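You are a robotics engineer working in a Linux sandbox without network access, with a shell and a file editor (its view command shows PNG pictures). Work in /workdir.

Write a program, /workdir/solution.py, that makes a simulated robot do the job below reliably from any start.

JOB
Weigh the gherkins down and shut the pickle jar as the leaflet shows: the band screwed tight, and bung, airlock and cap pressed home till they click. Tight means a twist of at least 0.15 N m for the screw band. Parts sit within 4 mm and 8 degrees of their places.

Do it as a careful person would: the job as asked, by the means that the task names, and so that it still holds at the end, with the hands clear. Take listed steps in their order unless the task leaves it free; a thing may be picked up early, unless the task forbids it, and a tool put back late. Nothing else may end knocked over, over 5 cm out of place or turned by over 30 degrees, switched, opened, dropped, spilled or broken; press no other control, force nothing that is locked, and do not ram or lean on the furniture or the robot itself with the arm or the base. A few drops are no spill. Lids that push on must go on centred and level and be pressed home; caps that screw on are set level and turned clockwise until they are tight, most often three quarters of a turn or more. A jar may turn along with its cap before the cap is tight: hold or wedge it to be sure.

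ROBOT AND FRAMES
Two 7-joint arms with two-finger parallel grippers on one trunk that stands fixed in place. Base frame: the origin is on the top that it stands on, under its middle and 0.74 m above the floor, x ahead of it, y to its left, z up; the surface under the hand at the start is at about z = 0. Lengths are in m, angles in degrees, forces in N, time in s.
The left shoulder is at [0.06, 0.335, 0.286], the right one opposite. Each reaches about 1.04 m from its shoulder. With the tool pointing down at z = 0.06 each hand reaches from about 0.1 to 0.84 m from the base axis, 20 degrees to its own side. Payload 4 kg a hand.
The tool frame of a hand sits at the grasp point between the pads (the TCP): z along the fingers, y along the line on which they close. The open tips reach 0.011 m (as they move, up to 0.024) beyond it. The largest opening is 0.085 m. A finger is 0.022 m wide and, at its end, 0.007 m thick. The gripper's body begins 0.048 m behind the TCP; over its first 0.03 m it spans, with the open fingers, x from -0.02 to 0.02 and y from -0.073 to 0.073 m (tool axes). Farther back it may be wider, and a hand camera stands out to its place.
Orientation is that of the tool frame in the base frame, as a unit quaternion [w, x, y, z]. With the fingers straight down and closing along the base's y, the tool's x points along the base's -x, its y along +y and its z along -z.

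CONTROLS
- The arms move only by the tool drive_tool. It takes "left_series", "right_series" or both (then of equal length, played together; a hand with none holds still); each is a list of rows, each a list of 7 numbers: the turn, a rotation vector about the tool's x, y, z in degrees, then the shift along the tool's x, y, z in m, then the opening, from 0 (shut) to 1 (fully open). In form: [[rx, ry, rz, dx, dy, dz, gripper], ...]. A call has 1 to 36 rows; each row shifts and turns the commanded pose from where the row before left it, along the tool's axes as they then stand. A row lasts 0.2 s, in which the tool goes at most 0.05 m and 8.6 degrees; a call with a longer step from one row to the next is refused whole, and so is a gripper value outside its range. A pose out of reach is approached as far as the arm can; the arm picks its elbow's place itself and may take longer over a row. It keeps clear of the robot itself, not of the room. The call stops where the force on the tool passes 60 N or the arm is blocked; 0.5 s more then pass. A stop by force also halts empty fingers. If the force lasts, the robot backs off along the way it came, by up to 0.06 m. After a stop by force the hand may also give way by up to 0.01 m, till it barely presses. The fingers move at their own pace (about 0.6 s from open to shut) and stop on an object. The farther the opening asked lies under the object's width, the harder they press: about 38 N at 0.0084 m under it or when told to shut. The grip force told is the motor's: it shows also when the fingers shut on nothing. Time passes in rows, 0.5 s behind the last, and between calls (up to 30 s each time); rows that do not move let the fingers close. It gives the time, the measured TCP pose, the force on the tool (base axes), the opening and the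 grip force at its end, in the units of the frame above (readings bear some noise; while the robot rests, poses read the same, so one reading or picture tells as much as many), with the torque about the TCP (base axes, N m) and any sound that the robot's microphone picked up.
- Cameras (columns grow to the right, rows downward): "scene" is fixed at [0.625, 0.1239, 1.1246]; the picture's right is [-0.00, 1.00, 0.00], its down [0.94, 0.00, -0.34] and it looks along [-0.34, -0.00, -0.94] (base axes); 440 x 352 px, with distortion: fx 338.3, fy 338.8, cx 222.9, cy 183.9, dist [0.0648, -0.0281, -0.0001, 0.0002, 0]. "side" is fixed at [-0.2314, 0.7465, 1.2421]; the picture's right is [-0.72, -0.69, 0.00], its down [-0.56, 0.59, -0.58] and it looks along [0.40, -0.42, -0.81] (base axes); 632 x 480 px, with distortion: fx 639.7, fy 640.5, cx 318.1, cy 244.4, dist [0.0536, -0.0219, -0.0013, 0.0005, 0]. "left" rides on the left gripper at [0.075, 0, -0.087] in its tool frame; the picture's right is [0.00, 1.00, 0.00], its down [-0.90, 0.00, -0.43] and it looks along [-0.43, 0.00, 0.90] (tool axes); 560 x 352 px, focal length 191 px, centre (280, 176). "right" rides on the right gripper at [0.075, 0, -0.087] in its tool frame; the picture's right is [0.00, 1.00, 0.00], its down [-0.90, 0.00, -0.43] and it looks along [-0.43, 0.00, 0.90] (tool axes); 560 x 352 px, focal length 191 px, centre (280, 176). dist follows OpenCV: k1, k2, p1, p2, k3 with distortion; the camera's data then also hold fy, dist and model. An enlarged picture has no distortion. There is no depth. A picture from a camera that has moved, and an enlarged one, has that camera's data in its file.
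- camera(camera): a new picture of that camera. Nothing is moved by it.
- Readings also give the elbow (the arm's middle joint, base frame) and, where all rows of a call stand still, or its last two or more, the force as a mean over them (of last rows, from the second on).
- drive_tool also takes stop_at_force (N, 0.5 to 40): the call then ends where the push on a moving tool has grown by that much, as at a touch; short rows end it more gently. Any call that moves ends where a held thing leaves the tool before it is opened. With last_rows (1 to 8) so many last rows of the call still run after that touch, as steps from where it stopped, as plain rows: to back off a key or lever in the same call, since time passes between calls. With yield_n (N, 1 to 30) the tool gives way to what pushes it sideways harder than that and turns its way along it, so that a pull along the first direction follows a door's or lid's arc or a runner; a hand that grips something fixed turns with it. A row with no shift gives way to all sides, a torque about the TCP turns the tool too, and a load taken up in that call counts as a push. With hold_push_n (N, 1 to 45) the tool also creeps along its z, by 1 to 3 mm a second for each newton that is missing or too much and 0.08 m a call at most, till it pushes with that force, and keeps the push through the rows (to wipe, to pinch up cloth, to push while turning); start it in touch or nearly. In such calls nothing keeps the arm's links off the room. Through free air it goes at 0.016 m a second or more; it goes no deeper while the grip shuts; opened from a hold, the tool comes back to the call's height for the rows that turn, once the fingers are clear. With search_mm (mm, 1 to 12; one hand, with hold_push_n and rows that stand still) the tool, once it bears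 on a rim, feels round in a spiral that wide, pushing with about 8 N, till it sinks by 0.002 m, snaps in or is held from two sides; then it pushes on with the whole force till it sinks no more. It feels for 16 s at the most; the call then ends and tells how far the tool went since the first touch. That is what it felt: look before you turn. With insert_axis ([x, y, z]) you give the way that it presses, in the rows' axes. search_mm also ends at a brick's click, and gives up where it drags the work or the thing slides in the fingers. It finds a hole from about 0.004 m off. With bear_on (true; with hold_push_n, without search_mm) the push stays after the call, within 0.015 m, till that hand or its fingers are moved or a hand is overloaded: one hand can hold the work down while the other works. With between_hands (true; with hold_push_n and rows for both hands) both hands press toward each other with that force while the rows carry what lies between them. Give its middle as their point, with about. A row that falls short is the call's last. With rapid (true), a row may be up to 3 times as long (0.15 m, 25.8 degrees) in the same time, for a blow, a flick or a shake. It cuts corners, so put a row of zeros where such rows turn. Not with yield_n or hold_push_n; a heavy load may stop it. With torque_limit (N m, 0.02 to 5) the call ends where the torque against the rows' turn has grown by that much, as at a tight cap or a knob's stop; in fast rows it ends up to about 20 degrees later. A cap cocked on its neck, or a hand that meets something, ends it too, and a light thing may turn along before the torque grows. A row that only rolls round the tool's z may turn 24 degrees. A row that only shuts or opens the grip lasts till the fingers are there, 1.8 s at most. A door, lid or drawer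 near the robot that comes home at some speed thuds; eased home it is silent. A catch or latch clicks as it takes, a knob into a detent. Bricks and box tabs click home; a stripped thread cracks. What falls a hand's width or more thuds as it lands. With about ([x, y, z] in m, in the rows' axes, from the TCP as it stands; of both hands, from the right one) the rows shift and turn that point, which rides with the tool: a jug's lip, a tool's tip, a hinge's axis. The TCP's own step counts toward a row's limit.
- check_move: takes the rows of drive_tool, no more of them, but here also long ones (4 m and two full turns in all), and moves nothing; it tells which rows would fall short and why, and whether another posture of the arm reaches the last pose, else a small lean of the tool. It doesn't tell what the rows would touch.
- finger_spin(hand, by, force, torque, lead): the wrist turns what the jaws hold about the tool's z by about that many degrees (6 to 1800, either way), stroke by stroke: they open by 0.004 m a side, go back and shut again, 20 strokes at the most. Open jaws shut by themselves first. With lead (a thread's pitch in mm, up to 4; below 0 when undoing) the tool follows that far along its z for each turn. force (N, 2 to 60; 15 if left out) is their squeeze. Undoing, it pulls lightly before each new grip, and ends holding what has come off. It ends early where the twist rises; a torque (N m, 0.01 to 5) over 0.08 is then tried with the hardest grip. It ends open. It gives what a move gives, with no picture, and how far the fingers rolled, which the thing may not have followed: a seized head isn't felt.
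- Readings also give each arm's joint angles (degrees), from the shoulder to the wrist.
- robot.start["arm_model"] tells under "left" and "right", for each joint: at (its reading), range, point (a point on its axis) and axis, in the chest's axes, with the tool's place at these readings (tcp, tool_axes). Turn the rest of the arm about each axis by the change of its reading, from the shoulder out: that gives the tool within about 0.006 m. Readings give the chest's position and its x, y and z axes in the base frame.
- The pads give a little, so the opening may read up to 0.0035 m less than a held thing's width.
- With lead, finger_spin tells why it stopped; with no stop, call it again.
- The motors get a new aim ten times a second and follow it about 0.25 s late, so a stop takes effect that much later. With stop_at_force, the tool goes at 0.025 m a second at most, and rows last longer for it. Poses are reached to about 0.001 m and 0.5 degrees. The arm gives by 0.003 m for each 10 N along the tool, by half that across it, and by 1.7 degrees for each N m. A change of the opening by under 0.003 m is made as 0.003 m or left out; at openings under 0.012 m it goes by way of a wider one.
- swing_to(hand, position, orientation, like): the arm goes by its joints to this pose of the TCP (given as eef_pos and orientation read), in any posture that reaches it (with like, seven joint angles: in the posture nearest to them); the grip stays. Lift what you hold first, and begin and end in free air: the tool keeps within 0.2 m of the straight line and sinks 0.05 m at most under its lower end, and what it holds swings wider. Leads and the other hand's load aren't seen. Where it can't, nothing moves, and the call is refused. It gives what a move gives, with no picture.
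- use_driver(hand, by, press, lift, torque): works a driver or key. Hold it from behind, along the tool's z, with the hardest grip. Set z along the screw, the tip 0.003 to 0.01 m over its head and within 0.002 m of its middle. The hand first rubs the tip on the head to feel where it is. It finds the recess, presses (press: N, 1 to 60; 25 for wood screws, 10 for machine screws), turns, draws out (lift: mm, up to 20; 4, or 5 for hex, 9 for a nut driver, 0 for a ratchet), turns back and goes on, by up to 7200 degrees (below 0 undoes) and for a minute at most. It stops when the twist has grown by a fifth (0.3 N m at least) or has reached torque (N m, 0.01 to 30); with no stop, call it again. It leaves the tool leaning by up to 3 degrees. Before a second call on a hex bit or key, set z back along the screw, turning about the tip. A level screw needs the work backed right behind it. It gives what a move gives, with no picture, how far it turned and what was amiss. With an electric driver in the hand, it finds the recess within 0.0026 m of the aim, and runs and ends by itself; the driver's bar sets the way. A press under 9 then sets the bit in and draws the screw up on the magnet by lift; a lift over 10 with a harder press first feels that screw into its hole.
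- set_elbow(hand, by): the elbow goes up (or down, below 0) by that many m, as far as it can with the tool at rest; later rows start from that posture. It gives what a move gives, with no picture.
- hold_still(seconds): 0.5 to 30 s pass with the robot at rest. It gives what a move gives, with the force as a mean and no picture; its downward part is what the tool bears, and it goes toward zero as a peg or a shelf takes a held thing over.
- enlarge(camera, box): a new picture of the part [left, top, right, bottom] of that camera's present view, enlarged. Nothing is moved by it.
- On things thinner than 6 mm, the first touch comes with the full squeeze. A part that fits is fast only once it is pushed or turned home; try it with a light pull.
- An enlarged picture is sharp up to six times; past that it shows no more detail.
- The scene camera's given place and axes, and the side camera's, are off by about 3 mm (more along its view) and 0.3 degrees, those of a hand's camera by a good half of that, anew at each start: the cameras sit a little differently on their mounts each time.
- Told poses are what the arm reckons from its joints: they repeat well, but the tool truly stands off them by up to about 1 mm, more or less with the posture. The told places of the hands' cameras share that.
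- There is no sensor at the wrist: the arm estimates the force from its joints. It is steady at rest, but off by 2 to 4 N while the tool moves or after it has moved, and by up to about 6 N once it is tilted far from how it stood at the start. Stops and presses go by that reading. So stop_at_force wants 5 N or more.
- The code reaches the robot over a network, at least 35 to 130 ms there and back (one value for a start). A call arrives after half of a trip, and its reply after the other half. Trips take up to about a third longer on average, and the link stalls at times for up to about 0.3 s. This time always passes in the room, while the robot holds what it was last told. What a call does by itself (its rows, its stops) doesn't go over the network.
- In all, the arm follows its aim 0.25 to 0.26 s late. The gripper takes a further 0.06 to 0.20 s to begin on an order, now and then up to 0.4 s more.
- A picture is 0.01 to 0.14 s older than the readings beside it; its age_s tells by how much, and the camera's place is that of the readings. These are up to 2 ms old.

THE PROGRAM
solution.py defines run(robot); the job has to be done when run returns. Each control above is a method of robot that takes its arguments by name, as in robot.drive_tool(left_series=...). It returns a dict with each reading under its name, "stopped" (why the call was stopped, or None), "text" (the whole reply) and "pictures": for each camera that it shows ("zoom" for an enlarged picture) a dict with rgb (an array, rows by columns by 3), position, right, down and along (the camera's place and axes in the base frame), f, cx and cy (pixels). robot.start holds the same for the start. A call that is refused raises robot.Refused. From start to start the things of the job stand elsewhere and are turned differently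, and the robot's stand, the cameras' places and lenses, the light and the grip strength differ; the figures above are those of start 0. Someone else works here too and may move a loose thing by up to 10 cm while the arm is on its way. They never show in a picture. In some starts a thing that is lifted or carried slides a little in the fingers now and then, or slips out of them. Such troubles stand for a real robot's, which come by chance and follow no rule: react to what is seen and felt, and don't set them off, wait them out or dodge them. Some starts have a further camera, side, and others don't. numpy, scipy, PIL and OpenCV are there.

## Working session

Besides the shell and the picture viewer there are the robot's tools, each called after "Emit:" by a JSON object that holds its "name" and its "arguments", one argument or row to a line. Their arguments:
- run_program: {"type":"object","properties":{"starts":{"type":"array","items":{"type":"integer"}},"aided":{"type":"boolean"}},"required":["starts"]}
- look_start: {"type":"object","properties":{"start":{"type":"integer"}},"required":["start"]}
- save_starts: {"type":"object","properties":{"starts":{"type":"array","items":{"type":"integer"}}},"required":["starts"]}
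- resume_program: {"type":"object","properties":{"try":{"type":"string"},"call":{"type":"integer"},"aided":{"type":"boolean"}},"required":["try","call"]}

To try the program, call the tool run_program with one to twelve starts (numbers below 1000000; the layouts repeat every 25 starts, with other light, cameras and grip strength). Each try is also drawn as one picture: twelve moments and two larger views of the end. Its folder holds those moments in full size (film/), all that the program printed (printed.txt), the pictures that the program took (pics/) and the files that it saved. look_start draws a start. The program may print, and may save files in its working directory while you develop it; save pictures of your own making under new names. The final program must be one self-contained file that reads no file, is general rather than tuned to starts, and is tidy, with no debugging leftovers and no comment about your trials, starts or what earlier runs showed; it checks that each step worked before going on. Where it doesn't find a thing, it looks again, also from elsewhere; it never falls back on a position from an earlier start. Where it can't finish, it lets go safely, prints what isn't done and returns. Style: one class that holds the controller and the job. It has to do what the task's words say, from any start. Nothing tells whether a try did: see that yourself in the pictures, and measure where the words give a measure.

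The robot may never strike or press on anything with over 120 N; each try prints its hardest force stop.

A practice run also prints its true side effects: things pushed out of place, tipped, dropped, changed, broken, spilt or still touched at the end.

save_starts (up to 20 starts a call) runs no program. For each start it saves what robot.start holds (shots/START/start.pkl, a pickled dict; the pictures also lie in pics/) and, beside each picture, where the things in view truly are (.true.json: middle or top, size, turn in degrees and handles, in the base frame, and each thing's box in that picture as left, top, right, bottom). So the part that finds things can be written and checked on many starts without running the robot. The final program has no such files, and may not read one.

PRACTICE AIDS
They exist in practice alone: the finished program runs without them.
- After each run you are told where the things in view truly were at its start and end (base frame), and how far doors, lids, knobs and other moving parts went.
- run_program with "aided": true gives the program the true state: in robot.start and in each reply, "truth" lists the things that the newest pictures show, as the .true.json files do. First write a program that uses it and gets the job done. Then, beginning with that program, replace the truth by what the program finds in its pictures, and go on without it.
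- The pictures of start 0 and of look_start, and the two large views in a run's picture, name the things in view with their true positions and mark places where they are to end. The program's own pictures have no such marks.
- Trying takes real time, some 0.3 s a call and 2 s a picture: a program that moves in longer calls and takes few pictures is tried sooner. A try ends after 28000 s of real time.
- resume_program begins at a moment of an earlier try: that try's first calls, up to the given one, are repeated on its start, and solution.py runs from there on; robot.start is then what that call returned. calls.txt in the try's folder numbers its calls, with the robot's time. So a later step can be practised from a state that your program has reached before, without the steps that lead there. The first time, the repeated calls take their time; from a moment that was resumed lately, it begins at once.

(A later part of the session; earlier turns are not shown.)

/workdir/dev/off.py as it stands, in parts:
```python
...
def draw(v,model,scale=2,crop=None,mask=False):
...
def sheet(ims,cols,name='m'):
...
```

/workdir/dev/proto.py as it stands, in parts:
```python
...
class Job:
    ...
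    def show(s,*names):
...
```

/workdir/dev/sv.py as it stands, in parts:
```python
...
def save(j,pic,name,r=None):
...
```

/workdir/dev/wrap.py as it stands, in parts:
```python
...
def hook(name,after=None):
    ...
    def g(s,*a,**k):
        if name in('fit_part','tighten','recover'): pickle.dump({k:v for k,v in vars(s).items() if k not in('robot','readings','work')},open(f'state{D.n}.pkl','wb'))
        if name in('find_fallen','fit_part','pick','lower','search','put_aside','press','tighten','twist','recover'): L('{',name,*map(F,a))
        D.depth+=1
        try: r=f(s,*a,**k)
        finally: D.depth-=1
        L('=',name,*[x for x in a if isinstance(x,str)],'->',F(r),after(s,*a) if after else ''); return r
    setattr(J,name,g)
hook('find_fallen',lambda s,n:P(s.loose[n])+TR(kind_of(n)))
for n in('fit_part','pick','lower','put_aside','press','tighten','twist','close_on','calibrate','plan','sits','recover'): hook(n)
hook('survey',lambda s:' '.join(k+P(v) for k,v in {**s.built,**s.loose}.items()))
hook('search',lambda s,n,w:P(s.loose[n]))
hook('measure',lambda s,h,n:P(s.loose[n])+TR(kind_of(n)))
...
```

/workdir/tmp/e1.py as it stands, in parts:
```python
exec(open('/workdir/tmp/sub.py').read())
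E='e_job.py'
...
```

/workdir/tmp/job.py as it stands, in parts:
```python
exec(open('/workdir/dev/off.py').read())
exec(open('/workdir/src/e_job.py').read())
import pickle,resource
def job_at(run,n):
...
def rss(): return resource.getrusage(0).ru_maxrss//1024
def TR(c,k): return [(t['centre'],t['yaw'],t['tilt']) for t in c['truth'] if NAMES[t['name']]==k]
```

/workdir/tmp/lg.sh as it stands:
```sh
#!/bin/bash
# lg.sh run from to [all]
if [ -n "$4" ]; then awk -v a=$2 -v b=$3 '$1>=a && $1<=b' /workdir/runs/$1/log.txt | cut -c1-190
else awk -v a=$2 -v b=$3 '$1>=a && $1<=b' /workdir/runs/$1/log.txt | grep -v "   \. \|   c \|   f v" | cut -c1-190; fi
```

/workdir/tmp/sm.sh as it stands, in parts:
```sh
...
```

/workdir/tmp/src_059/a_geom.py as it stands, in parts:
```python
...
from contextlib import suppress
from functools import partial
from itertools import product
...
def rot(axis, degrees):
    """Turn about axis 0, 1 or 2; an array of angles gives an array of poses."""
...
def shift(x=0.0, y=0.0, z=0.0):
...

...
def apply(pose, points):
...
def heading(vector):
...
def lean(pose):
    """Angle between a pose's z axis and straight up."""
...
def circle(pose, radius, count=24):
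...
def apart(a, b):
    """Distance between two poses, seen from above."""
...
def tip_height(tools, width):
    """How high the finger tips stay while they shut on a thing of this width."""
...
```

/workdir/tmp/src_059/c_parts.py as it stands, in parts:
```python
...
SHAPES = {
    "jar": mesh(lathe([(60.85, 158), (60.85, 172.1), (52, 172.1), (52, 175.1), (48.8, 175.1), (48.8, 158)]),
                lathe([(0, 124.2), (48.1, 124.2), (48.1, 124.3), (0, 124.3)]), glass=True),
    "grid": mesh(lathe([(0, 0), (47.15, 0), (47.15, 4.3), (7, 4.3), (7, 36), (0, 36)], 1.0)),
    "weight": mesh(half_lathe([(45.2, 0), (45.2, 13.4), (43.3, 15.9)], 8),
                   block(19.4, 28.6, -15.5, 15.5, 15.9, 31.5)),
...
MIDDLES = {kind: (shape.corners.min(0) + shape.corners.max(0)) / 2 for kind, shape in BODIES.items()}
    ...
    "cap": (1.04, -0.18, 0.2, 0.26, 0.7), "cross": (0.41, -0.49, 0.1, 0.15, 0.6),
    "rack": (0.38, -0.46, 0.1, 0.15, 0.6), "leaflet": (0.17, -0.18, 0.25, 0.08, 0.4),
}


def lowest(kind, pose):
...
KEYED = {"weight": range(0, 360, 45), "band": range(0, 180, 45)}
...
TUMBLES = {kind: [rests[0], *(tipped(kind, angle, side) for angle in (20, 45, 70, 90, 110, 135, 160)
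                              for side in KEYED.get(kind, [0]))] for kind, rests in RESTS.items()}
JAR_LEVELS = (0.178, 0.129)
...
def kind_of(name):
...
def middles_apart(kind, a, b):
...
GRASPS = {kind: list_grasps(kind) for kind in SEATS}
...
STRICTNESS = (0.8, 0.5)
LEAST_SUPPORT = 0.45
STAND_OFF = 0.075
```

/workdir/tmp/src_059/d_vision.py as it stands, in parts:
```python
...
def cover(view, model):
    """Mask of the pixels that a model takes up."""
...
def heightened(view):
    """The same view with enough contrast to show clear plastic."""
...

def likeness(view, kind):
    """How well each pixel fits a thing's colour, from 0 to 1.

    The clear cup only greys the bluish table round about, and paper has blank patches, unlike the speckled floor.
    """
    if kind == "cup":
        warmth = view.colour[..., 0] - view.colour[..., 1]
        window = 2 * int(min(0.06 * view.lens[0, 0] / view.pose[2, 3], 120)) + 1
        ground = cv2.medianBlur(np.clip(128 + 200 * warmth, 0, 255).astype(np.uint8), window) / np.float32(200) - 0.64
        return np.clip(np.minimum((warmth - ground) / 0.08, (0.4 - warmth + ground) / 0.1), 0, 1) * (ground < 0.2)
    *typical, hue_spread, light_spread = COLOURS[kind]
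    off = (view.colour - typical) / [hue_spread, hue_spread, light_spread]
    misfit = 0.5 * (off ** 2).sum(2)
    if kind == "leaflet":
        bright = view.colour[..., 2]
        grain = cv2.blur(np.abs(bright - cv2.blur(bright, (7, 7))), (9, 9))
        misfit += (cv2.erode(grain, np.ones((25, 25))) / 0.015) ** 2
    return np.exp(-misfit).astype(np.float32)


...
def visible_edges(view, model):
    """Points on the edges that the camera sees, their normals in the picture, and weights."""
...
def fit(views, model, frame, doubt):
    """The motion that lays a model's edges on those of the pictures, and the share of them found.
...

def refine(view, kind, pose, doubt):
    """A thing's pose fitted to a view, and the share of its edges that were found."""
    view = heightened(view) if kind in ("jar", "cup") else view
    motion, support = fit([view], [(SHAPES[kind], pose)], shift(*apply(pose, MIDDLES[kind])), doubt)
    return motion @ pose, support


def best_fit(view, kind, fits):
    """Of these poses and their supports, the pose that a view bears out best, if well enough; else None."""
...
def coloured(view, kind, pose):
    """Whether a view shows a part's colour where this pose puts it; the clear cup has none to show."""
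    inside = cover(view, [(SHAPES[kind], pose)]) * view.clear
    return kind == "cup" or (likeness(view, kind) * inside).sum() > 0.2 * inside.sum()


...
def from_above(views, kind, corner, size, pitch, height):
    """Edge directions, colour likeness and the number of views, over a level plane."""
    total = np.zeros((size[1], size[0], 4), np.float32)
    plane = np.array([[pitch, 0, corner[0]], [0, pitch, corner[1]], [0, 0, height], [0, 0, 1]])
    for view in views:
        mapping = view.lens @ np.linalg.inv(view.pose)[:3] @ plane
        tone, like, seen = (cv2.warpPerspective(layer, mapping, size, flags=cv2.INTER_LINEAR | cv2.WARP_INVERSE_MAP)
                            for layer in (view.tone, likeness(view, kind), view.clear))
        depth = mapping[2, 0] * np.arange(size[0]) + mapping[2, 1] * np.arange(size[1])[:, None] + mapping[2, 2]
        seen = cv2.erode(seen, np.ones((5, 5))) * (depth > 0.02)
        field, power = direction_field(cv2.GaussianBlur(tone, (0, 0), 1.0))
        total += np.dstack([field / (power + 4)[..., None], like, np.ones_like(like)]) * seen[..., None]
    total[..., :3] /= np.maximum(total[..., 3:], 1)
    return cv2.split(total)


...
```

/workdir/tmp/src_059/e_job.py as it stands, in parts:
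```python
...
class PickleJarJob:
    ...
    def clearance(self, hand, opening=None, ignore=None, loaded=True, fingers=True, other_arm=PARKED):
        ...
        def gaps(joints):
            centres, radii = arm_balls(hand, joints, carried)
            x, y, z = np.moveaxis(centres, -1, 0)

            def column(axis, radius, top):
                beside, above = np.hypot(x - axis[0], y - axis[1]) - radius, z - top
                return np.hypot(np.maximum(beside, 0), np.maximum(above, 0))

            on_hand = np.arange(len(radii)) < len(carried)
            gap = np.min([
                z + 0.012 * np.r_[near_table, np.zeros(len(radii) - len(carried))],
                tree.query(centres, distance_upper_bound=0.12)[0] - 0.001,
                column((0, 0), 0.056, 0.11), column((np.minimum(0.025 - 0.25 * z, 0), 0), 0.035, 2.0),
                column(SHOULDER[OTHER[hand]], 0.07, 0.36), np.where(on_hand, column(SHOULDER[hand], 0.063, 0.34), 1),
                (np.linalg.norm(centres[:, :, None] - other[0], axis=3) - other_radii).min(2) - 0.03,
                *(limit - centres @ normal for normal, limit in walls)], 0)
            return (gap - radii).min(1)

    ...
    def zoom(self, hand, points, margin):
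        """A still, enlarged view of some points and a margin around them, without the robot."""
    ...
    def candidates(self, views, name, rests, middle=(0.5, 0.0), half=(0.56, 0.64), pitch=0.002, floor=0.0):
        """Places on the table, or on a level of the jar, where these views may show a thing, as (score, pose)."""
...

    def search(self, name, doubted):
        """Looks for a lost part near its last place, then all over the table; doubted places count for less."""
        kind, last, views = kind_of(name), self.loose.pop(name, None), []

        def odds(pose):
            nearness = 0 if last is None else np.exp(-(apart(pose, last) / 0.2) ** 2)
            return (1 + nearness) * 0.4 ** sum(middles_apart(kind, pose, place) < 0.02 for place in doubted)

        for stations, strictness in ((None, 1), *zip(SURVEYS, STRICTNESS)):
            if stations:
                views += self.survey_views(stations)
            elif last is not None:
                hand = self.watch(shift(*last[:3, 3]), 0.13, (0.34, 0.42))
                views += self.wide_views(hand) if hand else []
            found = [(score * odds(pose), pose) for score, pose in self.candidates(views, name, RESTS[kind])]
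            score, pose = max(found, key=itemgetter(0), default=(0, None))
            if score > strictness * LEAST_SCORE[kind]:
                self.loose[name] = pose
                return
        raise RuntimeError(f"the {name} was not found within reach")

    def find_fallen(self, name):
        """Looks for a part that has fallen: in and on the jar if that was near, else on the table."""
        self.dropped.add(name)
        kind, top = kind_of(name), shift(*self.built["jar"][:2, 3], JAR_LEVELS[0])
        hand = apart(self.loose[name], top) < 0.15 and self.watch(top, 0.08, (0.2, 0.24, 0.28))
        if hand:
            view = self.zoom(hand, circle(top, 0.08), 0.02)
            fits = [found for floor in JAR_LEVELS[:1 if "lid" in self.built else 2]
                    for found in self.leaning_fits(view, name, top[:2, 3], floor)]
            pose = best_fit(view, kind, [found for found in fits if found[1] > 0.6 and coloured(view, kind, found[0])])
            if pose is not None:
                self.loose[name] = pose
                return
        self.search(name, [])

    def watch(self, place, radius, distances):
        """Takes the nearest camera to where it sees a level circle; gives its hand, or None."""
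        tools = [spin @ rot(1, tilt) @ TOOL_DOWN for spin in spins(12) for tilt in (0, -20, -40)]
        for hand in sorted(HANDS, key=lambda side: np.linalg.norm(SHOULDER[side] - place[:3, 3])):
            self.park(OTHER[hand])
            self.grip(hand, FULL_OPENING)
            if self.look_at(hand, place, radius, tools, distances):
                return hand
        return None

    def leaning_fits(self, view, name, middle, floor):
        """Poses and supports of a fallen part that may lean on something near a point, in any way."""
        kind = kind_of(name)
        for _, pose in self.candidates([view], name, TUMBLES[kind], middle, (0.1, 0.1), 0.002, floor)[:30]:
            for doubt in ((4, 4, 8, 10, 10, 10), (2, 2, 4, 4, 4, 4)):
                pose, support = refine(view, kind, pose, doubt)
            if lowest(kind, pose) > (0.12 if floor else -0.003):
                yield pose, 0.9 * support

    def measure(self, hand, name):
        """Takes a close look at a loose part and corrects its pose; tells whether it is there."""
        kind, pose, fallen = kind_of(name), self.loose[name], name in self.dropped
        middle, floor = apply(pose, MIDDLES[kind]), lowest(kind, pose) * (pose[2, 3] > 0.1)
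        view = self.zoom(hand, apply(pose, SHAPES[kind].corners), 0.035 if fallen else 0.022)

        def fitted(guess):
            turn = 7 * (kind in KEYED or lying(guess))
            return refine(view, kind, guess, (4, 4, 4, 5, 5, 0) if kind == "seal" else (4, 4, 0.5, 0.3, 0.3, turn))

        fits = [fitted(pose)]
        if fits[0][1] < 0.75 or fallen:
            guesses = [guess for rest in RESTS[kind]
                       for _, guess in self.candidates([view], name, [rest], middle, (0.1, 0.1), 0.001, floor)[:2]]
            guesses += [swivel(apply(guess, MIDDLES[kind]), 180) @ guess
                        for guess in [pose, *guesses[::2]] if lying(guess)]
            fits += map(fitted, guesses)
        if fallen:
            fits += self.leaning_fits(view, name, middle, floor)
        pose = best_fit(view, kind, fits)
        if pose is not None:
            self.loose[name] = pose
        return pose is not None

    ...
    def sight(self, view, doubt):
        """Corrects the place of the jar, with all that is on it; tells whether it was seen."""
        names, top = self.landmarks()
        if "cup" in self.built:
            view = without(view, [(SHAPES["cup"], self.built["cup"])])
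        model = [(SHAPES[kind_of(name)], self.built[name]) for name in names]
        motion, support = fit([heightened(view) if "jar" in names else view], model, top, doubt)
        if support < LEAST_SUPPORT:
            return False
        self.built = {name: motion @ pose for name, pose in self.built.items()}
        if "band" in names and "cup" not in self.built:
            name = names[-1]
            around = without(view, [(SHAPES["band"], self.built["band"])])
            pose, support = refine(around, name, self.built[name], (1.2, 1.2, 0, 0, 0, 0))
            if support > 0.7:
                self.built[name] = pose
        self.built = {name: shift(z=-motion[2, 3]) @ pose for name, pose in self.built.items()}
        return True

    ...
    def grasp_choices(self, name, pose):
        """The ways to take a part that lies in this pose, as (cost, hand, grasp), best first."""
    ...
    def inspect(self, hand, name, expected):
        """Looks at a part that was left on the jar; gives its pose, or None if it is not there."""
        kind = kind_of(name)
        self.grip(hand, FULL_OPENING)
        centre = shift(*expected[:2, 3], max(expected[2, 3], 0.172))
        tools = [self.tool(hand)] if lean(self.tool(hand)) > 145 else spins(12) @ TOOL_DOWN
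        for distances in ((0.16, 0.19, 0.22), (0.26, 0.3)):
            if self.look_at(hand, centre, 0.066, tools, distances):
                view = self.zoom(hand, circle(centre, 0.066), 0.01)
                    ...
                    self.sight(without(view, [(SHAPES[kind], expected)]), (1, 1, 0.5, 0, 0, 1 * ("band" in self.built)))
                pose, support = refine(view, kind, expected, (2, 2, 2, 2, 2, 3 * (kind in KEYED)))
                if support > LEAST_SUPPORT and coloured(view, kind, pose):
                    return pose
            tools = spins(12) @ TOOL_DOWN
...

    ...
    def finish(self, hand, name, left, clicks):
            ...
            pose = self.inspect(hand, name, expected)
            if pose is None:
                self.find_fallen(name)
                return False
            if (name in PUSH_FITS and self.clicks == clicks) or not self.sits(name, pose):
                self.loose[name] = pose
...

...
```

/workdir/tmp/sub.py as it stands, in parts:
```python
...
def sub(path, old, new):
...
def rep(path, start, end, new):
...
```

```bash
cd /workdir; for s in 13 3 6 0; do tmp/sm.sh 060_start$s | tail -n 22 | cut -c1-150; done
```

```text
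== 060_start13
43:grid 
  55   TODO {np.str_('band'), np.str_('weight 2'), np.str_('lid'), np.str_('seal')}
76:weight1 
  88    = close_on left -> False 
 104   = pick weight 1 -> False 
 104   { put_aside
 110   = put_aside -> None 
143:weight2 
 155   = pick weight 2 -> False 
 155   { put_aside
 163   = put_aside -> None 
 182   DROP weight 2 r 22 up 32 T(291,22,146 f130 y-91 t0) T(287,77,152 f125 y109 t73) T(290,50,88 f0 y-90 t0)
 183    { find_fallen weight 2
 188    = find_fallen weight 2 -> None (291.7,45.8,180.8 y91 t8.1)T(291,22,146 f130 y-91 t0) T(287,77,152 f125 y109 t73)
 196   = recover weight 2 -> True 
196:seal 
 209    = close_on left -> False 
 226   DROP seal r 14 up 75 T(302,36,176 f166 y-145 t6) T(290,50,88 f0 y-90 t0)
 227    { find_fallen seal
 231    = find_fallen seal -> None (300.6,37.2,177.6 y100 t178.1)T(302,36,176 f166 y-145 t6)
 288  END ['grid', 'weight 1', 'weight 2'] t 538.1 cpu 100.99164614799999
== 060_start3
43:grid 
  55   TODO {np.str_('weight 1'), np.str_('bung'), np.str_('grid'), np.str_('lid')}
  58     >> drive_tool ['heard: thud']
  60   DROP grid r 65 up 66 T(233,28,18 f0 y29 t0) T(500,40,88 f0 y0 t0)
  61    { find_fallen grid
 104     = search grid -> None (234.0,28.0,0.0 y0 t0.0)
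 104    = find_fallen grid -> None (234.0,28.0,0.0 y0 t0.0)T(233,28,18 f0 y29 t0)
138:weight1 
 157   DROP weight 1 r 38 up 50 T(508,204,16 f0 y80 t0) T(527,42,146 f130 y4 t180) T(500,40,88 f0 y0 t0)
 158    { find_fallen weight 1
 163    = find_fallen weight 1 -> None (506.3,34.2,215.5 y4 t165.9)T(508,204,16 f0 y80 t0) T(527,42,146 f130 y4 t180)
 168    = measure right weight 1 -> False (506.3,34.2,215.5 y4 t165.9)T(508,204,16 f0 y80 t0) T(527,42,146 f130 y4 t180)
 226  END ['grid'] t 476.1 cpu 284.472175659
43:grid 
  55   TODO {np.str_('seal'), np.str_('cup'), np.str_('weight 2'), np.str_('bung')}
75:weight1 109:weight2 
 124     >> drive_tool ['heard: thud']
 126   DROP weight 2 r 45 up 54 T(475,40,146 f130 y-178 t0) T(642,33,22 f-1 y49 t27) T(500,40,88 f0 y0 t0)
 127    { find_fallen weight 2
 137     = search weight 2 -> None (625.9,18.4,0.0 y80 t0.0)
 137    = find_fallen weight 2 -> None (625.9,18.4,0.0 y80 t0.0)T(475,40,146 f130 y-178 t0) T(642,33,22 f-1 y49 t27)
175:seal 
 193   DROP seal r 52 up 55 T(635,-121,9 f0 y-79 t174) T(500,40,88 f0 y0 t0)
 194    { find_fallen seal
 204     = search seal -> None (634.0,-122.0,0.0 y0 t0.0)
 204    = find_fallen seal -> None (634.0,-122.0,0.0 y0 t0.0)T(635,-121,9 f0 y-79 t174)
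242:lid 277:band (120.3,False) (229.2,False) (30.9,True) 420:bung 
 438   DROP bung r 36 up 46 T(525,10,191 f180 y98 t0) T(509,44,88 f0 y-12 t0)
 439    { find_fallen bung
 443    = find_fallen bung -> None (525.0,10.3,181.0 y0 t0.6)T(525,10,191 f180 y98 t0)
511:cup 
 527     >> drive_tool ['heard: thud']
 529   DROP cup r 39 up 78 T(463,55,201 f175 y108 t92) T(509,43,88 f0 y-11 t0)
 530    { find_fallen cup
 591  END ['grid', 'weight 1', 'weight 2', 'seal', 'lid', 'band', 'bung'] t 1010.6 cpu 166.48264556799998
  61   DROP grid r 35 up 71 T(305,102,193 f175 y106 t0) T(340,100,88 f0 y-90 t0)
  62    { find_fallen grid
  67    = find_fallen grid -> None (304.6,102.0,175.4 y-32 t0.8)T(305,102,193 f175 y106 t0)
98:weight1 
 113     >> drive_tool ['heard: thud']
 115   DROP weight 1 r 55 up 31 T(522,323,16 f0 y-157 t0) T(182,60,12 f-12 y-70 t132) T(340,100,88 f0 y-90 t0)
 116    { find_fallen weight 1
 125     = search weight 1 -> None (172.3,70.0,0.0 y-66 t0.0)
 125    = find_fallen weight 1 -> None (172.3,70.0,0.0 y-66 t0.0)T(522,323,16 f0 y-157 t0) T(182,60,12 f-12 y-70 t132)
 138    = search weight 1 -> None (158.4,14.4,0.0 y116 t0.0)
 147    = search weight 1 -> None (158.4,12.4,0.0 y116 t0.0)
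 156    = search weight 1 -> None (158.4,12.4,0.0 y116 t0.0)
 165    = search weight 1 -> None (158.4,12.4,0.0 y116 t0.0)
 174    = search weight 1 -> None (178.7,66.8,2.9 y-71 t126.0)
 183    = search weight 1 -> None (158.4,12.4,0.0 y116 t0.0)
 192    = search weight 1 -> None (156.4,14.4,0.0 y116 t0.0)
 201    = search weight 1 -> None (158.4,12.4,0.0 y116 t0.0)
 210    = search weight 1 -> None (158.4,12.4,0.0 y116 t0.0)
 219    = search weight 1 -> None (158.4,12.4,0.0 y116 t0.0)
 228    = search weight 1 -> None (158.4,12.4,0.0 y116 t0.0)
 237    = search weight 1 -> None (158.4,12.4,0.0 y116 t0.0)
 238  END ['grid'] t 785.8 cpu 484.067980901
```

```bash
cd /workdir; tmp/lg.sh 060_start13 188 232 | cut -c1-150; python - <<'E'
from PIL import Image
import numpy as np
L=[('060_start13',188),('060_start13',196),('060_start13',231),('060_start3',163),('060_start6',534),('060_start10',119)]
import glob,os
ims=[]
for r,n in L:
    while not os.path.exists(f'runs/{r}/v{n}.png'): n+=1
    im=Image.open(f'runs/{r}/v{n}.png'); print(r,n,im.size); ims.append(im.resize((640,int(640*im.size[1]/im.size[0]))))
M=Image.new('RGB',(1280,403*3))
for i,im in enumerate(ims): M.paste(im,(i%2*640,i//2*403))
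M.save('tmp/m.png')
E
```

```text
 188    = find_fallen weight 2 -> None (291.7,45.8,180.8 y91 t8.1)T(291,22,146 f130 y-91 t0) T(287,77,152 f125 y109 t73)
 193     = sight -> True (290.0,51.1,0.0 y0 t0.0)T(290,50,88 f0 y-90 t0)
 196     = sight -> True (290.5,51.6,0.0 y0 t0.0)T(290,50,88 f0 y-90 t0)
 196    = inspect right weight 2 -> (291.9,51.3,129.2 y91 t1.6) T(291,22,146 f130 y-91 t0) T(287,77,152 f125 y109 t73)
 196    = sits weight 2 -> True 
 196   = recover weight 2 -> True 
 196  = fit_part weight 2 -> None 
 196  { fit_part seal
 196   { pick seal
 196    = plan seal -> (6.879,left,793) 
 202    = measure left seal -> True (148.5,-159.6,7.6 y-0 t6.7)T(148,-160,9 f-2 y117 t7)
 202    = plan seal -> (6.266,left,793) 
 206     = feel left -> 0.001785 
 209    = close_on left -> False 
 209    = plan seal -> (6.301,left,701) 
 213    = measure left seal -> True (148.8,-157.7,7.9 y-0 t6.7)T(149,-158,9 f-2 y116 t7)
 213    = plan seal -> (6.651,left,701) 
 217     = feel left -> 0.0009186 
 218    = close_on left -> True 
 221    = measure_hold -> None seal(148.7,-156.2,38.0 y-0 t7.2)T(148,-156,40 f28 y116 t7)
 221   = pick seal -> True 
 226   DROP seal r 14 up 75 T(302,36,176 f166 y-145 t6) T(290,50,88 f0 y-90 t0)
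 226   { recover seal
 227    { find_fallen seal
 231    = find_fallen seal -> None (300.6,37.2,177.6 y100 t178.1)T(302,36,176 f166 y-145 t6)
 231   = recover seal -> False 
 231   { pick seal
 231    { search seal .
060_start13 188 (560, 352)
060_start13 196 (560, 352)
060_start13 231 (560, 352)
060_start3 163 (560, 352)
060_start6 534 (560, 352)
060_start10 119 (560, 352)
```

View /workdir/tmp/m.png

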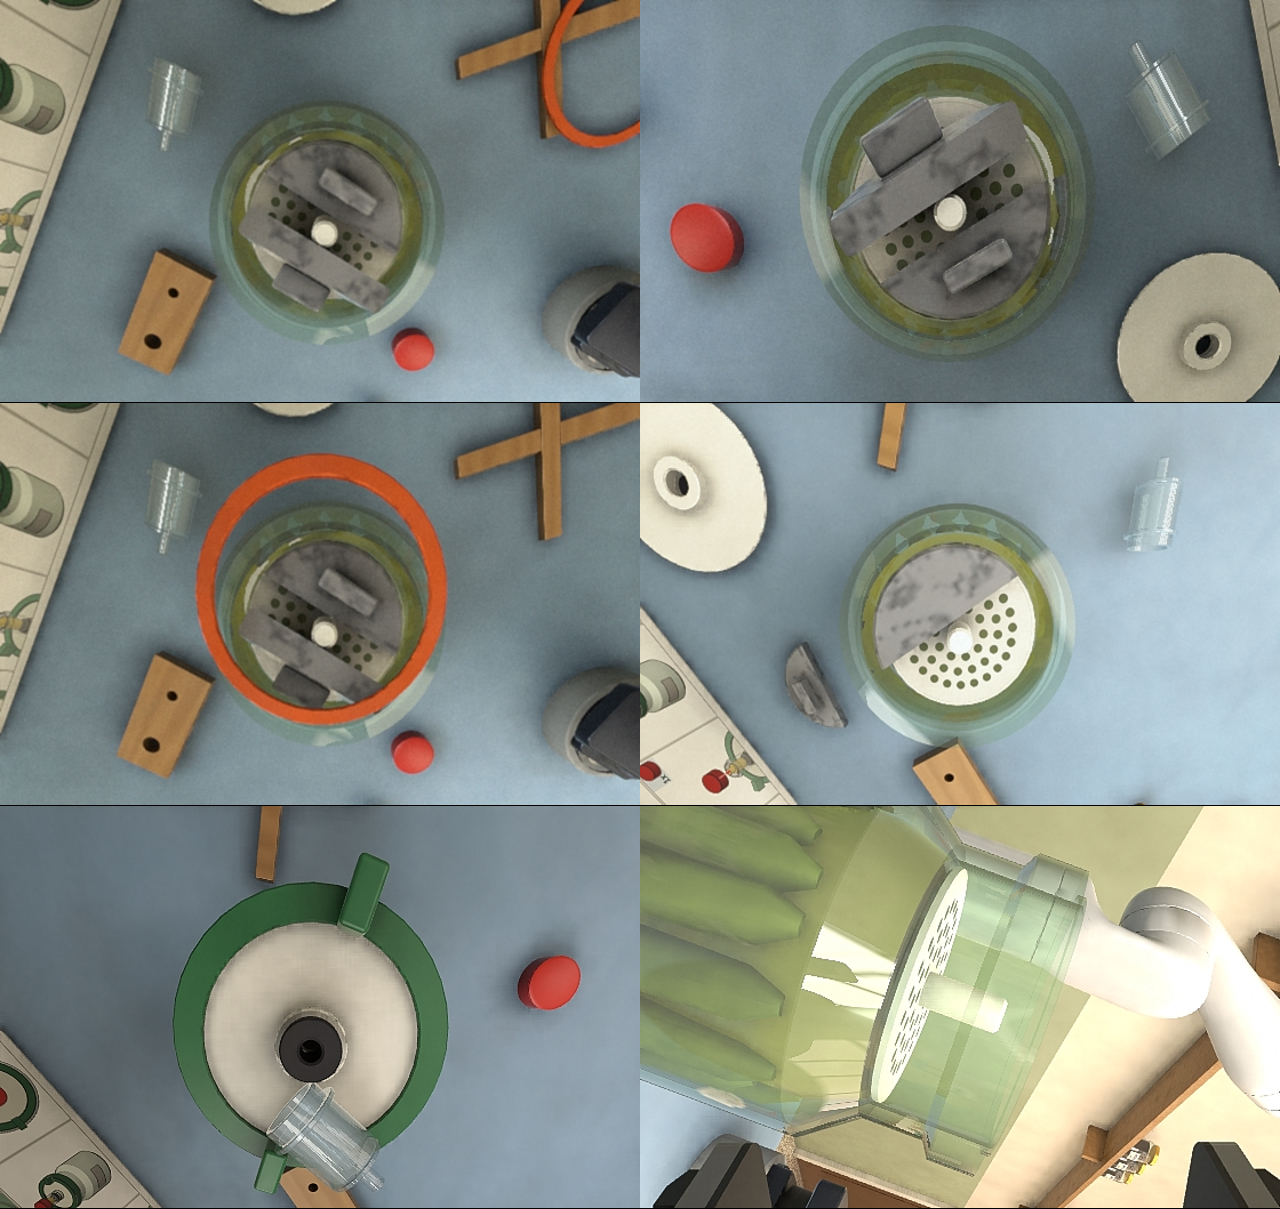

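```bash
cd /workdir; python - <<'E'
import re,glob,numpy as np
R={}
for f in glob.glob('runs/04[2-9]_*/log.txt')+glob.glob('runs/05[0-8]_*/log.txt')+glob.glob('runs/060_*/log.txt'):
    L=open(f).read().split('\n')
    for i,l in enumerate(L):
        m=re.search(r'= inspect \w+ (\w+).*-> \(',l)
        if m:
            s=re.search(r'su ([\d.]+)',L[i-1])
            if s: R.setdefault(m.group(1),[]).append((float(s.group(1)),f[5:-8],l.split()[0]))
for k,v in R.items(): print(k,len(v),np.percentile([x[0] for x in v],[5,25,50,75]),sorted(v)[:7])
E
tmp/lg.sh 060_start0 125 150 | cut -c1-150; tmp/lg.sh 060_start1 125 150 | cut -c1-150;  tmp/lg.sh 060_start10 108 120 | cut -c1-150
```

```text
grid 68 [0.9  0.93 0.94 0.95] [(0.89, '043_start38', '93'), (0.89, '044_start44', '59'), (0.89, '049_start58', '77'), (0.9, '042_start4', '77'), (0.9, '056_start69', '78'), (0.9, '060_start0', '98'), (0.9, '060_start14', '77')]
weight 128 [0.66 0.73 0.78 0.82] [(0.46, '060_start13', '196'), (0.6, '060_start2', '161'), (0.62, '043_start27', '112'), (0.62, '056_start64', '110'), (0.64, '043_start27', '164'), (0.65, '049_start58', '106'), (0.66, '044_start34', '145')]
seal 64 [0.92 0.95 0.98 1.  ] [(0.83, '042_start16', '155'), (0.86, '060_start4', '203'), (0.89, '043_start29', '179'), (0.92, '042_start5', '226'), (0.92, '043_start32', '195'), (0.92, '049_start17', '176'), (0.93, '049_start55', '163')]
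lid 59 [0.929 0.94  0.95  0.95 ] [(0.92, '042_start16', '187'), (0.92, '042_start8', '209'), (0.92, '044_start54', '211'), (0.93, '044_start34', '221'), (0.93, '049_start53', '231'), (0.93, '049_start56', '210'), (0.93, '049_start58', '259')]
band 216 [0.84 0.88 0.91 0.94] [(0.78, '056_start69', '293'), (0.8, '044_start25', '374'), (0.8, '044_start52', '268'), (0.8, '056_start82', '268'), (0.81, '043_start38', '286'), (0.83, '043_start35', '300'), (0.84, '044_start41', '239')]
float 49 [0.69 0.74 0.8  0.84] [(0.64, '043_start36', '565'), (0.68, '049_start55', '532'), (0.69, '043_start38', '508'), (0.69, '049_start61', '491'), (0.71, '049_start56', '497'), (0.71, '056_start68', '518'), (0.72, '044_start44', '480')]
cup 1 [0.82 0.82 0.82 0.82] [(0.82, '043_start32', '482')]
 125     = search weight 1 -> None (172.3,70.0,0.0 y-66 t0.0)
 125    = find_fallen weight 1 -> None (172.3,70.0,0.0 y-66 t0.0)T(522,323,16 f0 y-157 t0) T(182,60,12 f-12 y-70 t132)
 125   = recover weight 1 -> False 
 125   { pick weight 1
 125    = plan weight 1 -> (15.89,right,9) 
 131    = measure right weight 1 -> True (179.3,65.4,42.3 y-70 t132.7)T(522,323,16 f0 y-157 t0) T(182,60,12 f-12 y-70 t132)
 131    { search weight 1 .
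 138    = search weight 1 -> None (158.4,14.4,0.0 y116 t0.0)
 138    = plan weight 1 -> (4.621,left,9) 
 142    = measure left weight 1 -> True (179.4,66.6,41.8 y-70 t132.9)T(522,323,16 f0 y-157 t0) T(182,60,12 f-12 y-70 t132)
 142    { search weight 1 .
 147    = search weight 1 -> None (158.4,12.4,0.0 y116 t0.0)
 147    = plan weight 1 -> (4.626,left,9) 
 127     >> drive_tool ['heard: thud']
 129   DROP weight 2 r 32 up 42 T(402,-161,16 f0 y60 t0) T(337,29,146 f130 y93 t0) T(340,0,88 f0 y-90 t0)
 129   { recover weight 2
 130    { find_fallen weight 2
 135    = find_fallen weight 2 -> None (333.9,18.6,209.2 y-82 t147.6)T(402,-161,16 f0 y60 t0) T(337,29,146 f130 y93 t0)
 135   = recover weight 2 -> False 
 135   { pick weight 2
 135    = plan weight 2 -> None 
 108   DROP weight 1 r 32 up 42 T(292,102,16 f0 y15 t0) T(419,385,16 f0 y99 t0) T(290,-50,88 f0 y-90 t0)
 108   { recover weight 1
 109    { find_fallen weight 1
 114    = find_fallen weight 1 -> None (290.5,-51.0,159.5 y3 t159.4)T(292,102,16 f0 y15 t0) T(419,385,16 f0 y99 t0)
 114   = recover weight 1 -> False 
 114   { pick weight 1
 114    = plan weight 1 -> None 
 119    = measure left weight 1 -> False (290.5,-51.0,159.5 y3 t159.4)T(292,102,16 f0 y15 t0) T(419,385,16 f0 y99 t0)
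 119    { search weight 1 .
```

```bash
cd /workdir; sed -n '/^def table_tint/,/^def sample/p' src/d_vision.py; cat > tmp/t1.py <<'E'
exec(open('/workdir/tmp/job.py').read())
j,v,c=job_at('060_start6',534); print(TR(c,'cup'))
like=likeness(v,'cup'); w=v.colour[...,0]-v.colour[...,1]
sheet([v.rgb,np.dstack([like*255]*3).astype(np.uint8),np.dstack([np.clip(w*400+60,0,255)]*3).astype(np.uint8),np.clip(128+v.colour*[400,400,100],0,255).astype(np.uint8)],2)
j,v,c=job_at('060_start0',131); p=shift(.1793,.0654,.0423)@rot(2,-70)@rot(1,132.7)
j,v,c2=job_at('060_start0',138); 
j.loose['weight 1']=p; print(len(j.grasp_choices('weight 1',p)))
j.loose.pop('cap'); print(len(j.grasp_choices('weight 1',p)))
j.loose.pop('float'); print(len(j.grasp_choices('weight 1',p)))
j.built={}; print(len(j.grasp_choices('weight 1',p)))
E
python tmp/t1.py
```

```text
def table_tint(view):
    """The log colour ratios that a view gives to the table in front of the robot."""
    patch = paint(view.size, [project(view, circle(shift(x=0.3), 0.25))]) * view.clear > 0.5
    return np.median(view.colour[patch], 0) * [1, 1, 0]


def untinted(view, tint):
    """The same view with its colours told from the table's, which takes out the cast of the light and the camera."""
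    return SimpleNamespace(**{**vars(view), "colour": (view.colour - tint).astype(np.float32)})


def heightened(view):
    """The same view with enough contrast to show clear plastic."""
    warmth = cv2.GaussianBlur(view.colour[..., 0] - view.colour[..., 1], (0, 0), 0.8)
    return SimpleNamespace(**{**vars(view), "tone": np.dstack([2.5 * view.tone, 900 * warmth])})


def sample(image, pixels):
[([0.463, 0.055, 0.201], 108.0, 92)]
26
26
26
60
```

View /workdir/tmp/m.png

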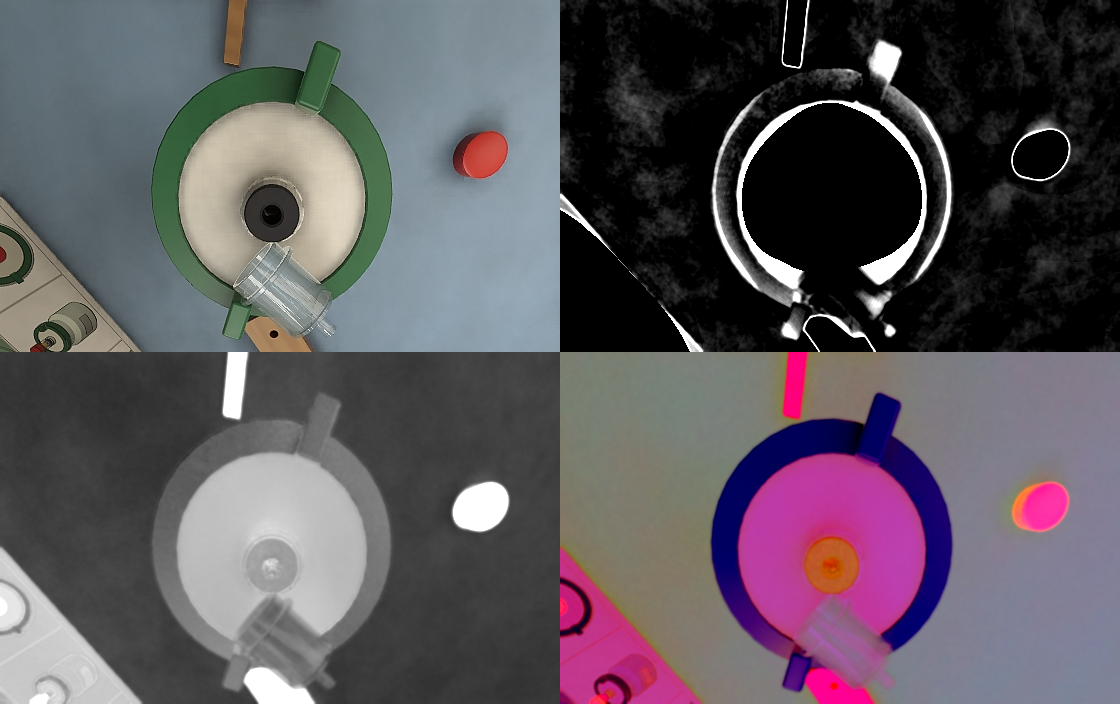

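```bash
cd /workdir; cat > tmp/t1.py <<'E'
exec(open('/workdir/tmp/job.py').read())
j,v,c=job_at('060_start6',534)
m=np.zeros(v.clear.shape,np.uint8); cv2.circle(m,(283,290),24,1,-1); print(np.percentile(v.colour[m>0],[10,50,90],axis=0))
import re
for d in sorted(glob.glob('/workdir/runs/056_*'))[:8]:
    for l in open(d+'/log.txt'):
        m=re.search(r'^ *(\d+) += measure (\w+) cup -> True \(([-\d.]+),([-\d.]+),([-\d.]+) y(\S+) t([\d.]+)',l)
        if m:
            j,v,c=job_at(os.path.basename(d),m.group(1)); p=shift(*[float(m.group(i))/1e3 for i in(3,4,5)])@rot(2,float(m.group(6)))@rot(1,84.2)
            k=cover(v,[(SHAPES['cup'],p)])>0.5; print(np.percentile(v.colour[k],[10,50,90],axis=0).T.ravel()); break
p=shift(.1793,.0654,.0423)@rot(2,110)@rot(1,132.7)
j,v,c2=job_at('060_start0',138); print({k:q[:2,3] for k,q in j.loose.items()},apply(p,MIDDLES['weight']))
j.loose['weight 1']=p; print(len(j.grasp_choices('weight 1',p)))
j.loose.pop('cap'); print(len(j.grasp_choices('weight 1',p)))
j.loose.pop('float'); print(len(j.grasp_choices('weight 1',p)))
j.built={}; print(len(j.grasp_choices('weight 1',p)))
g=GRASPS['weight']; T=p@g.tool; ok=tip_height(T,g.width)>0.0008; print([(int(lean(t)),round(w,3),int(heading(-t[:,2]))) for t,w in zip(T[ok],g.width[ok]) if lean(t)>100])
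E
python tmp/t1.py
```

```text
[[ 0.04 -0.09  0.01]
 [ 0.06 -0.08  0.17]
 [ 0.09 -0.06  0.3 ]]
[ 0.01  0.04  0.06 -0.08 -0.07 -0.04 -0.01  0.17  0.27]
[-0.04 -0.    0.05 -0.06 -0.03  0.01 -0.38 -0.23 -0.02]
[ 0.02  0.05  0.08 -0.07 -0.06 -0.04  0.1   0.31  0.47]
[-0.    0.03  0.06 -0.06 -0.05 -0.01 -0.1   0.06  0.2 ]
[-0.    0.03  0.05 -0.07 -0.06 -0.02 -0.11  0.07  0.18]
[ 0.02  0.05  0.07 -0.07 -0.06 -0.03 -0.06  0.13  0.26]
[-0.01  0.05  0.09 -0.08 -0.07 -0.   -0.22 -0.07  0.2 ]
{'leaflet': array([ 0.68, -0.  ]), 'band': array([ 0.36, -0.32]), 'seal': array([ 0.16, -0.14]), 'cap': array([0.18, 0.09]), 'rack': array([0.43, 0.27]), 'cross': array([ 0.28, -0.07]), 'lid': array([ 0.48, -0.12]), 'bung': array([0.49, 0.16]), 'float': array([0.19, 0.18]), 'weight 2': array([0.55, 0.34]), 'cup': array([0.42, 0.48])} [0.18 0.06 0.01]
0
0
1
8
[(114, np.float64(0.016), 174), (118, np.float64(0.016), 170), (121, np.float64(0.016), 165), (124, np.float64(0.016), 161), (127, np.float64(0.016), 155), (129, np.float64(0.016), 150), (131, np.float64(0.016), 144), (133, np.float64(0.016), 138), (135, np.float64(0.016), 131), (136, np.float64(0.016), 124), (137, np.float64(0.016), 117), (137, np.float64(0.016), 110), (137, np.float64(0.016), 102), (136, np.float64(0.016), 95), (135, np.float64(0.016), 88), (133, np.float64(0.016), 81), (131, np.float64(0.016), 75), (129, np.float64(0.016), 69), (127, np.float64(0.016), 64), (124, np.float64(0.016), 58), (121, np.float64(0.016), 54), (118, np.float64(0.016), 49), (114, np.float64(0.016), 45), (114, np.float64(0.016), 45), (118, np.float64(0.016), 49), (121, np.float64(0.016), 54), (124, np.float64(0.016), 58), (127, np.float64(0.016), 64), (129, np.float64(0.016), 69), (131, np.float64(0.016), 75), (133, np.float64(0.016), 81), (135, np.float64(0.016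), 88), (136, np.float64(0.016), 95), (137, np.float64(0.016), 102), (137, np.float64(0.016), 110), (137, np.float64(0.016), 117), (136, np.float64(0.016), 124), (135, np.float64(0.016), 131), (133, np.float64(0.016), 138), (131, np.float64(0.016), 144), (129, np.float64(0.016), 150), (127, np.float64(0.016), 155), (124, np.float64(0.016), 161), (121, np.float64(0.016), 165), (118, np.float64(0.016), 170), (114, np.float64(0.016), 174)]
```

```bash
cd /workdir; cat > tmp/ed.py <<'E'
exec(open('/workdir/tmp/sub.py').read())
# memory
sub('e_job.py','''                (np.linalg.norm(centres[:, :, None] - other[0], axis=3) - other_radii).min(2) - 0.03,
''','''                reduce(np.minimum, (np.linalg.norm(centres - centre, axis=2) - radius - 0.03
                                    for centre, radius in zip(other[0], other_radii))),
''')
sub('a_geom.py','from functools import partial','from functools import partial, reduce')
# several views
sub('d_vision.py','''def refine(view, kind, pose, doubt):
    """A thing's pose fitted to a view, and the share of its edges that were found."""
    view = heightened(view) if kind in ("jar", "cup") else view
    motion, support = fit([view], [''','''def refine(views, kind, pose, doubt):
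    """A part's pose fitted to some views, and the share of its edges that were found."""
    views = [heightened(view) if kind == "cup" else view for view in views]
    motion, support = fit(views, [''')
sub('e_job.py','refine(around, name,','refine([around], name,')
sub('e_job.py','return refine(view, kind, guess,','return refine([view], kind, guess,')
sub('e_job.py','''refine(view, kind, expected, (2, 2, 2, 2, 2, 3 * (kind in KEYED)))
                if support > LEAST_SUPPORT and''','''refine([view], kind, expected, (2, 2, 2, 2, 2, 3 * (kind in KEYED)))
                if support > GOOD_SUPPORT and''')
sub('c_parts.py','LEAST_SUPPORT = 0.45','LEAST_SUPPORT, GOOD_SUPPORT = 0.45, 0.55')
# the cup's own colour
sub('d_vision.py','''def likeness(view, kind):''','''def likeness(view, kind, on_table=False):''')
sub('d_vision.py','''    if kind == "cup":
        warmth = view.colour''','''    if kind == "cup" and on_table:
        warmth = view.colour''')
sub('d_vision.py','likeness(view, kind), view.clear))','likeness(view, kind, height < 0.1), view.clear))')
sub('d_vision.py','''colour where this pose puts it; the clear cup has none to show."""''','''colour where this pose puts it."""''')
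sub('d_vision.py','return kind == "cup" or (likeness','return (likeness')
sub('c_parts.py','''"leaflet": (0.17, -0.18, 0.25, 0.08, 0.4),
''','''"leaflet": (0.17, -0.18, 0.25, 0.08, 0.4),
    "cup": (0.05, -0.065, 0.12, 0.05, 0.5),
''')
rep('e_job.py','    def search(self, name, doubted):','        def odds(pose):','''    def search(self, name, doubted=()):
        """Looks for a lost part: on the jar if it fell there, near its last place, then all over the table.

        Doubted places count for less.
        """
        kind, last, views = kind_of(name), self.loose.pop(name, None), []
        if name in self.dropped and last is not None and apart(last, self.built["jar"]) < 0.15:
            pose = self.search_jar(name)
            if pose is not None and all(middles_apart(kind, pose, place) > 0.005 for place in doubted):
                self.loose[name] = pose
                return

''')
rep('e_job.py','    def find_fallen(self, name):','    def watch(self','''    def search_jar(self, name):
        """The pose of a part that has fallen into or onto the jar, as two views agree on it; else None."""
        kind, top, views = kind_of(name), shift(*self.built["jar"][:2, 3], JAR_LEVELS[0]), []
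        for aside in (-0.04, 0.04):
            hand = self.watch(top @ shift(y=aside), 0.1, (0.2, 0.24, 0.28))
            if not hand:
                return None
            views.append(self.zoom(hand, circle(top, 0.08), 0.02))
        fits = [(pose, support) for floor in JAR_LEVELS[:1 if "lid" in self.built else 2]
                for pose, support in self.leaning_fits(views, name, top[:2, 3], floor)
                if support > GOOD_SUPPORT and all(coloured(view, kind, pose) for view in views)]
        return best_fit(views[0], kind, fits)

''')
rep('e_job.py','    def leaning_fits(self','    def measure(self','''    def leaning_fits(self, views, name, middle, floor):
        """Poses and supports of a fallen part that may lean on something near a point, in any way."""
        kind = kind_of(name)
        for _, pose in self.candidates(views, name, TUMBLES[kind], middle, (0.1, 0.1), 0.002, floor)[:30]:
            for doubt in ((4, 4, 8, 10, 10, 10), (2, 2, 4, 4, 4, 4)):
                pose, support = refine(views, kind, pose, doubt)
            if (0.12 if floor else -0.003) < lowest(kind, pose) < floor + 0.02:
                yield pose, 0.9 * support

''')
sub('e_job.py','fits += self.leaning_fits(view, name, middle, floor)','fits += self.leaning_fits([view], name, middle, floor)')
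sub('e_job.py','''            if pose is None:
                self.find_fallen(name)
''','''            if pose is None:
                self.dropped.add(name)
                self.search(name)
''')
sub('e_job.py','''            self.find_fallen(name)
            fallen =''','''            self.search(name)
            fallen =''')
E
python tmp/ed.py; cat tmp/sub.py; sed -i "s/hook('find_fallen',lambda s,n:P(s.loose\[n\])+TR(kind_of(n)))/hook('search_jar',lambda s,n:TR(kind_of(n)))/; s/hook('search',lambda s,n,w:P(s.loose\[n\]))/hook('search',lambda s,n,*w:P(s.loose[n])+TR(kind_of(n)))/; s/'find_fallen',//" dev/wrap.py
cat > tmp/t2.py <<'E'
exec(open('/workdir/tmp/job.py').read())
import sys
ims=[]
for a in sys.argv[1:]:
    run,ns,name=a.split(':'); name=name.replace('_',' '); kind=kind_of(name); t0=time.time()
    J=[job_at(run,n) for n in ns.split(',')]; j,_,c=J[0]; views=[x[1] for x in J]; j.loose.pop(name,None)
    top=j.built['jar'][:2,3]; print(a,TR(c,kind),'baseline',np.linalg.norm(views[0].pose[:3,3]-views[-1].pose[:3,3]))
    fits=[f for floor in JAR_LEVELS[:1 if 'lid' in j.built else 2] for f in j.leaning_fits(views,name,top,floor)]
    fits=[(p,s,all(coloured(v,kind,p) for v in views),s*s*visible_edges(views[0],[(SHAPES[kind],p)])[2].sum()) for p,s in fits]
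    fits.sort(key=lambda f:-f[1])
    for p,s,col,m in fits[:4]: print('  su %.2f col %d merit %.0f'%(s,col,m),apply(p,MIDDLES[kind])*1e3,'lean %.0f low %.0f'%(lean(p),lowest(kind,p)*1e3))
    print('  t',time.time()-t0,rss())
    if fits: ims+=[draw(v,[(SHAPES[kind],fits[0][0])],0.7) for v in views]
sheet(ims,4)
E
python tmp/t2.py 060_start13:188,196:weight_2 060_start3:163,168:weight_1 060_start1:135,140:weight_2 060_start10:114,119:weight_1 060_start6:534:cup 060_start13:231:seal
```

```text
import sys
def sub(path, old, new):
    p='/workdir/src/'+path; s=open(p).read()
    assert s.count(old)==1, (s.count(old), old[:60])
    open(p,'w').write(s.replace(old,new))
def rep(path, start, end, new):
    p='/workdir/src/'+path; s=open(p).read()
    assert s.count(start)==1, (s.count(start), start)
    i=s.index(start); j=s.index(end,i+1)
    open(p,'w').write(s[:i]+new+s[j:])
060_start13:188,196:weight_2 [([0.291, 0.022, 0.146], -91.0, 0), ([0.287, 0.077, 0.152], 109.0, 73)] baseline 0.05996999899454946
  su 0.56 col 1 merit 27 [281.99  77.33 152.97] lean 167 low 134
  su 0.53 col 1 merit 27 [280.46  75.95 143.65] lean 152 low 125
  su 0.52 col 1 merit 26 [282.38  83.13 150.82] lean 142 low 133
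  su 0.52 col 1 merit 26 [280.23  77.05 145.13] lean 159 low 126
  t 18.8026762008667 119
060_start3:163,168:weight_1 [([0.508, 0.204, 0.016], 80.0, 0), ([0.527, 0.042, 0.146], 4.0, 180)] baseline 0.24342151877708537
  su 0.67 col 0 merit 42 [527.52  41.84 146.78] lean 178 low 131
  su 0.67 col 0 merit 42 [527.54  41.82 146.81] lean 178 low 131
  su 0.67 col 0 merit 41 [527.52  41.81 146.8 ] lean 178 low 131
  su 0.67 col 0 merit 41 [527.48  41.84 146.75] lean 179 low 131
  t 19.525842428207397 130
060_start1:135,140:weight_2 [([0.402, -0.161, 0.016], 60.0, 0), ([0.337, 0.029, 0.146], 93.0, 0)] baseline 0.3021133071536779
  su 0.44 col 0 merit 24 [342.57 -21.7  152.61] lean 20 low 131
  su 0.43 col 0 merit 16 [337.78 -20.8  151.12] lean 169 low 134
  su 0.42 col 0 merit 14 [344.29 -26.18 138.6 ] lean 164 low 121
  su 0.41 col 0 merit 18 [342.15 -18.1  145.74] lean 159 low 130
  t 19.923970937728882 131
060_start10:114,119:weight_1 [([0.292, 0.102, 0.016], 15.0, 0), ([0.419, 0.385, 0.016], 99.0, 0)] baseline 0.30182161636175003
  su 0.44 col 0 merit 18 [307.   -70.54 140.11] lean 150 low 122
  su 0.42 col 0 merit 22 [308.2  -65.06 154.11] lean 10 low 130
  su 0.42 col 0 merit 15 [311.55 -58.43 143.29] lean 159 low 123
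  su 0.42 col 0 merit 15 [301.21 -68.59 144.92] lean 149 low 122
  t 19.498900651931763 132
060_start6:534:cup [([0.463, 0.055, 0.201], 108.0, 92)] baseline 0.0
  su 0.57 col 1 merit 39 [463.3   57.21 198.44] lean 98 low 175
  su 0.54 col 1 merit 39 [463.42  57.1  198.87] lean 98 low 176
  su 0.54 col 1 merit 32 [462.73  56.68 199.24] lean 102 low 175
  su 0.53 col 1 merit 35 [463.27  57.22 198.34] lean 98 low 175
  t 1.90138578414917 132
060_start13:231:seal [([0.302, 0.036, 0.176], -145.0, 6)] baseline 0.0
  su 0.88 col 1 merit 260 [300.53  37.23 175.84] lean 178 low 172
  su 0.87 col 1 merit 254 [300.68  36.86 175.76] lean 3 low 170
  su 0.87 col 1 merit 254 [300.9   37.46 175.9 ] lean 3 low 172
  su 0.66 col 1 merit 124 [288.29  48.86 162.98] lean 22 low 139
  t 5.3280158042907715 132
```

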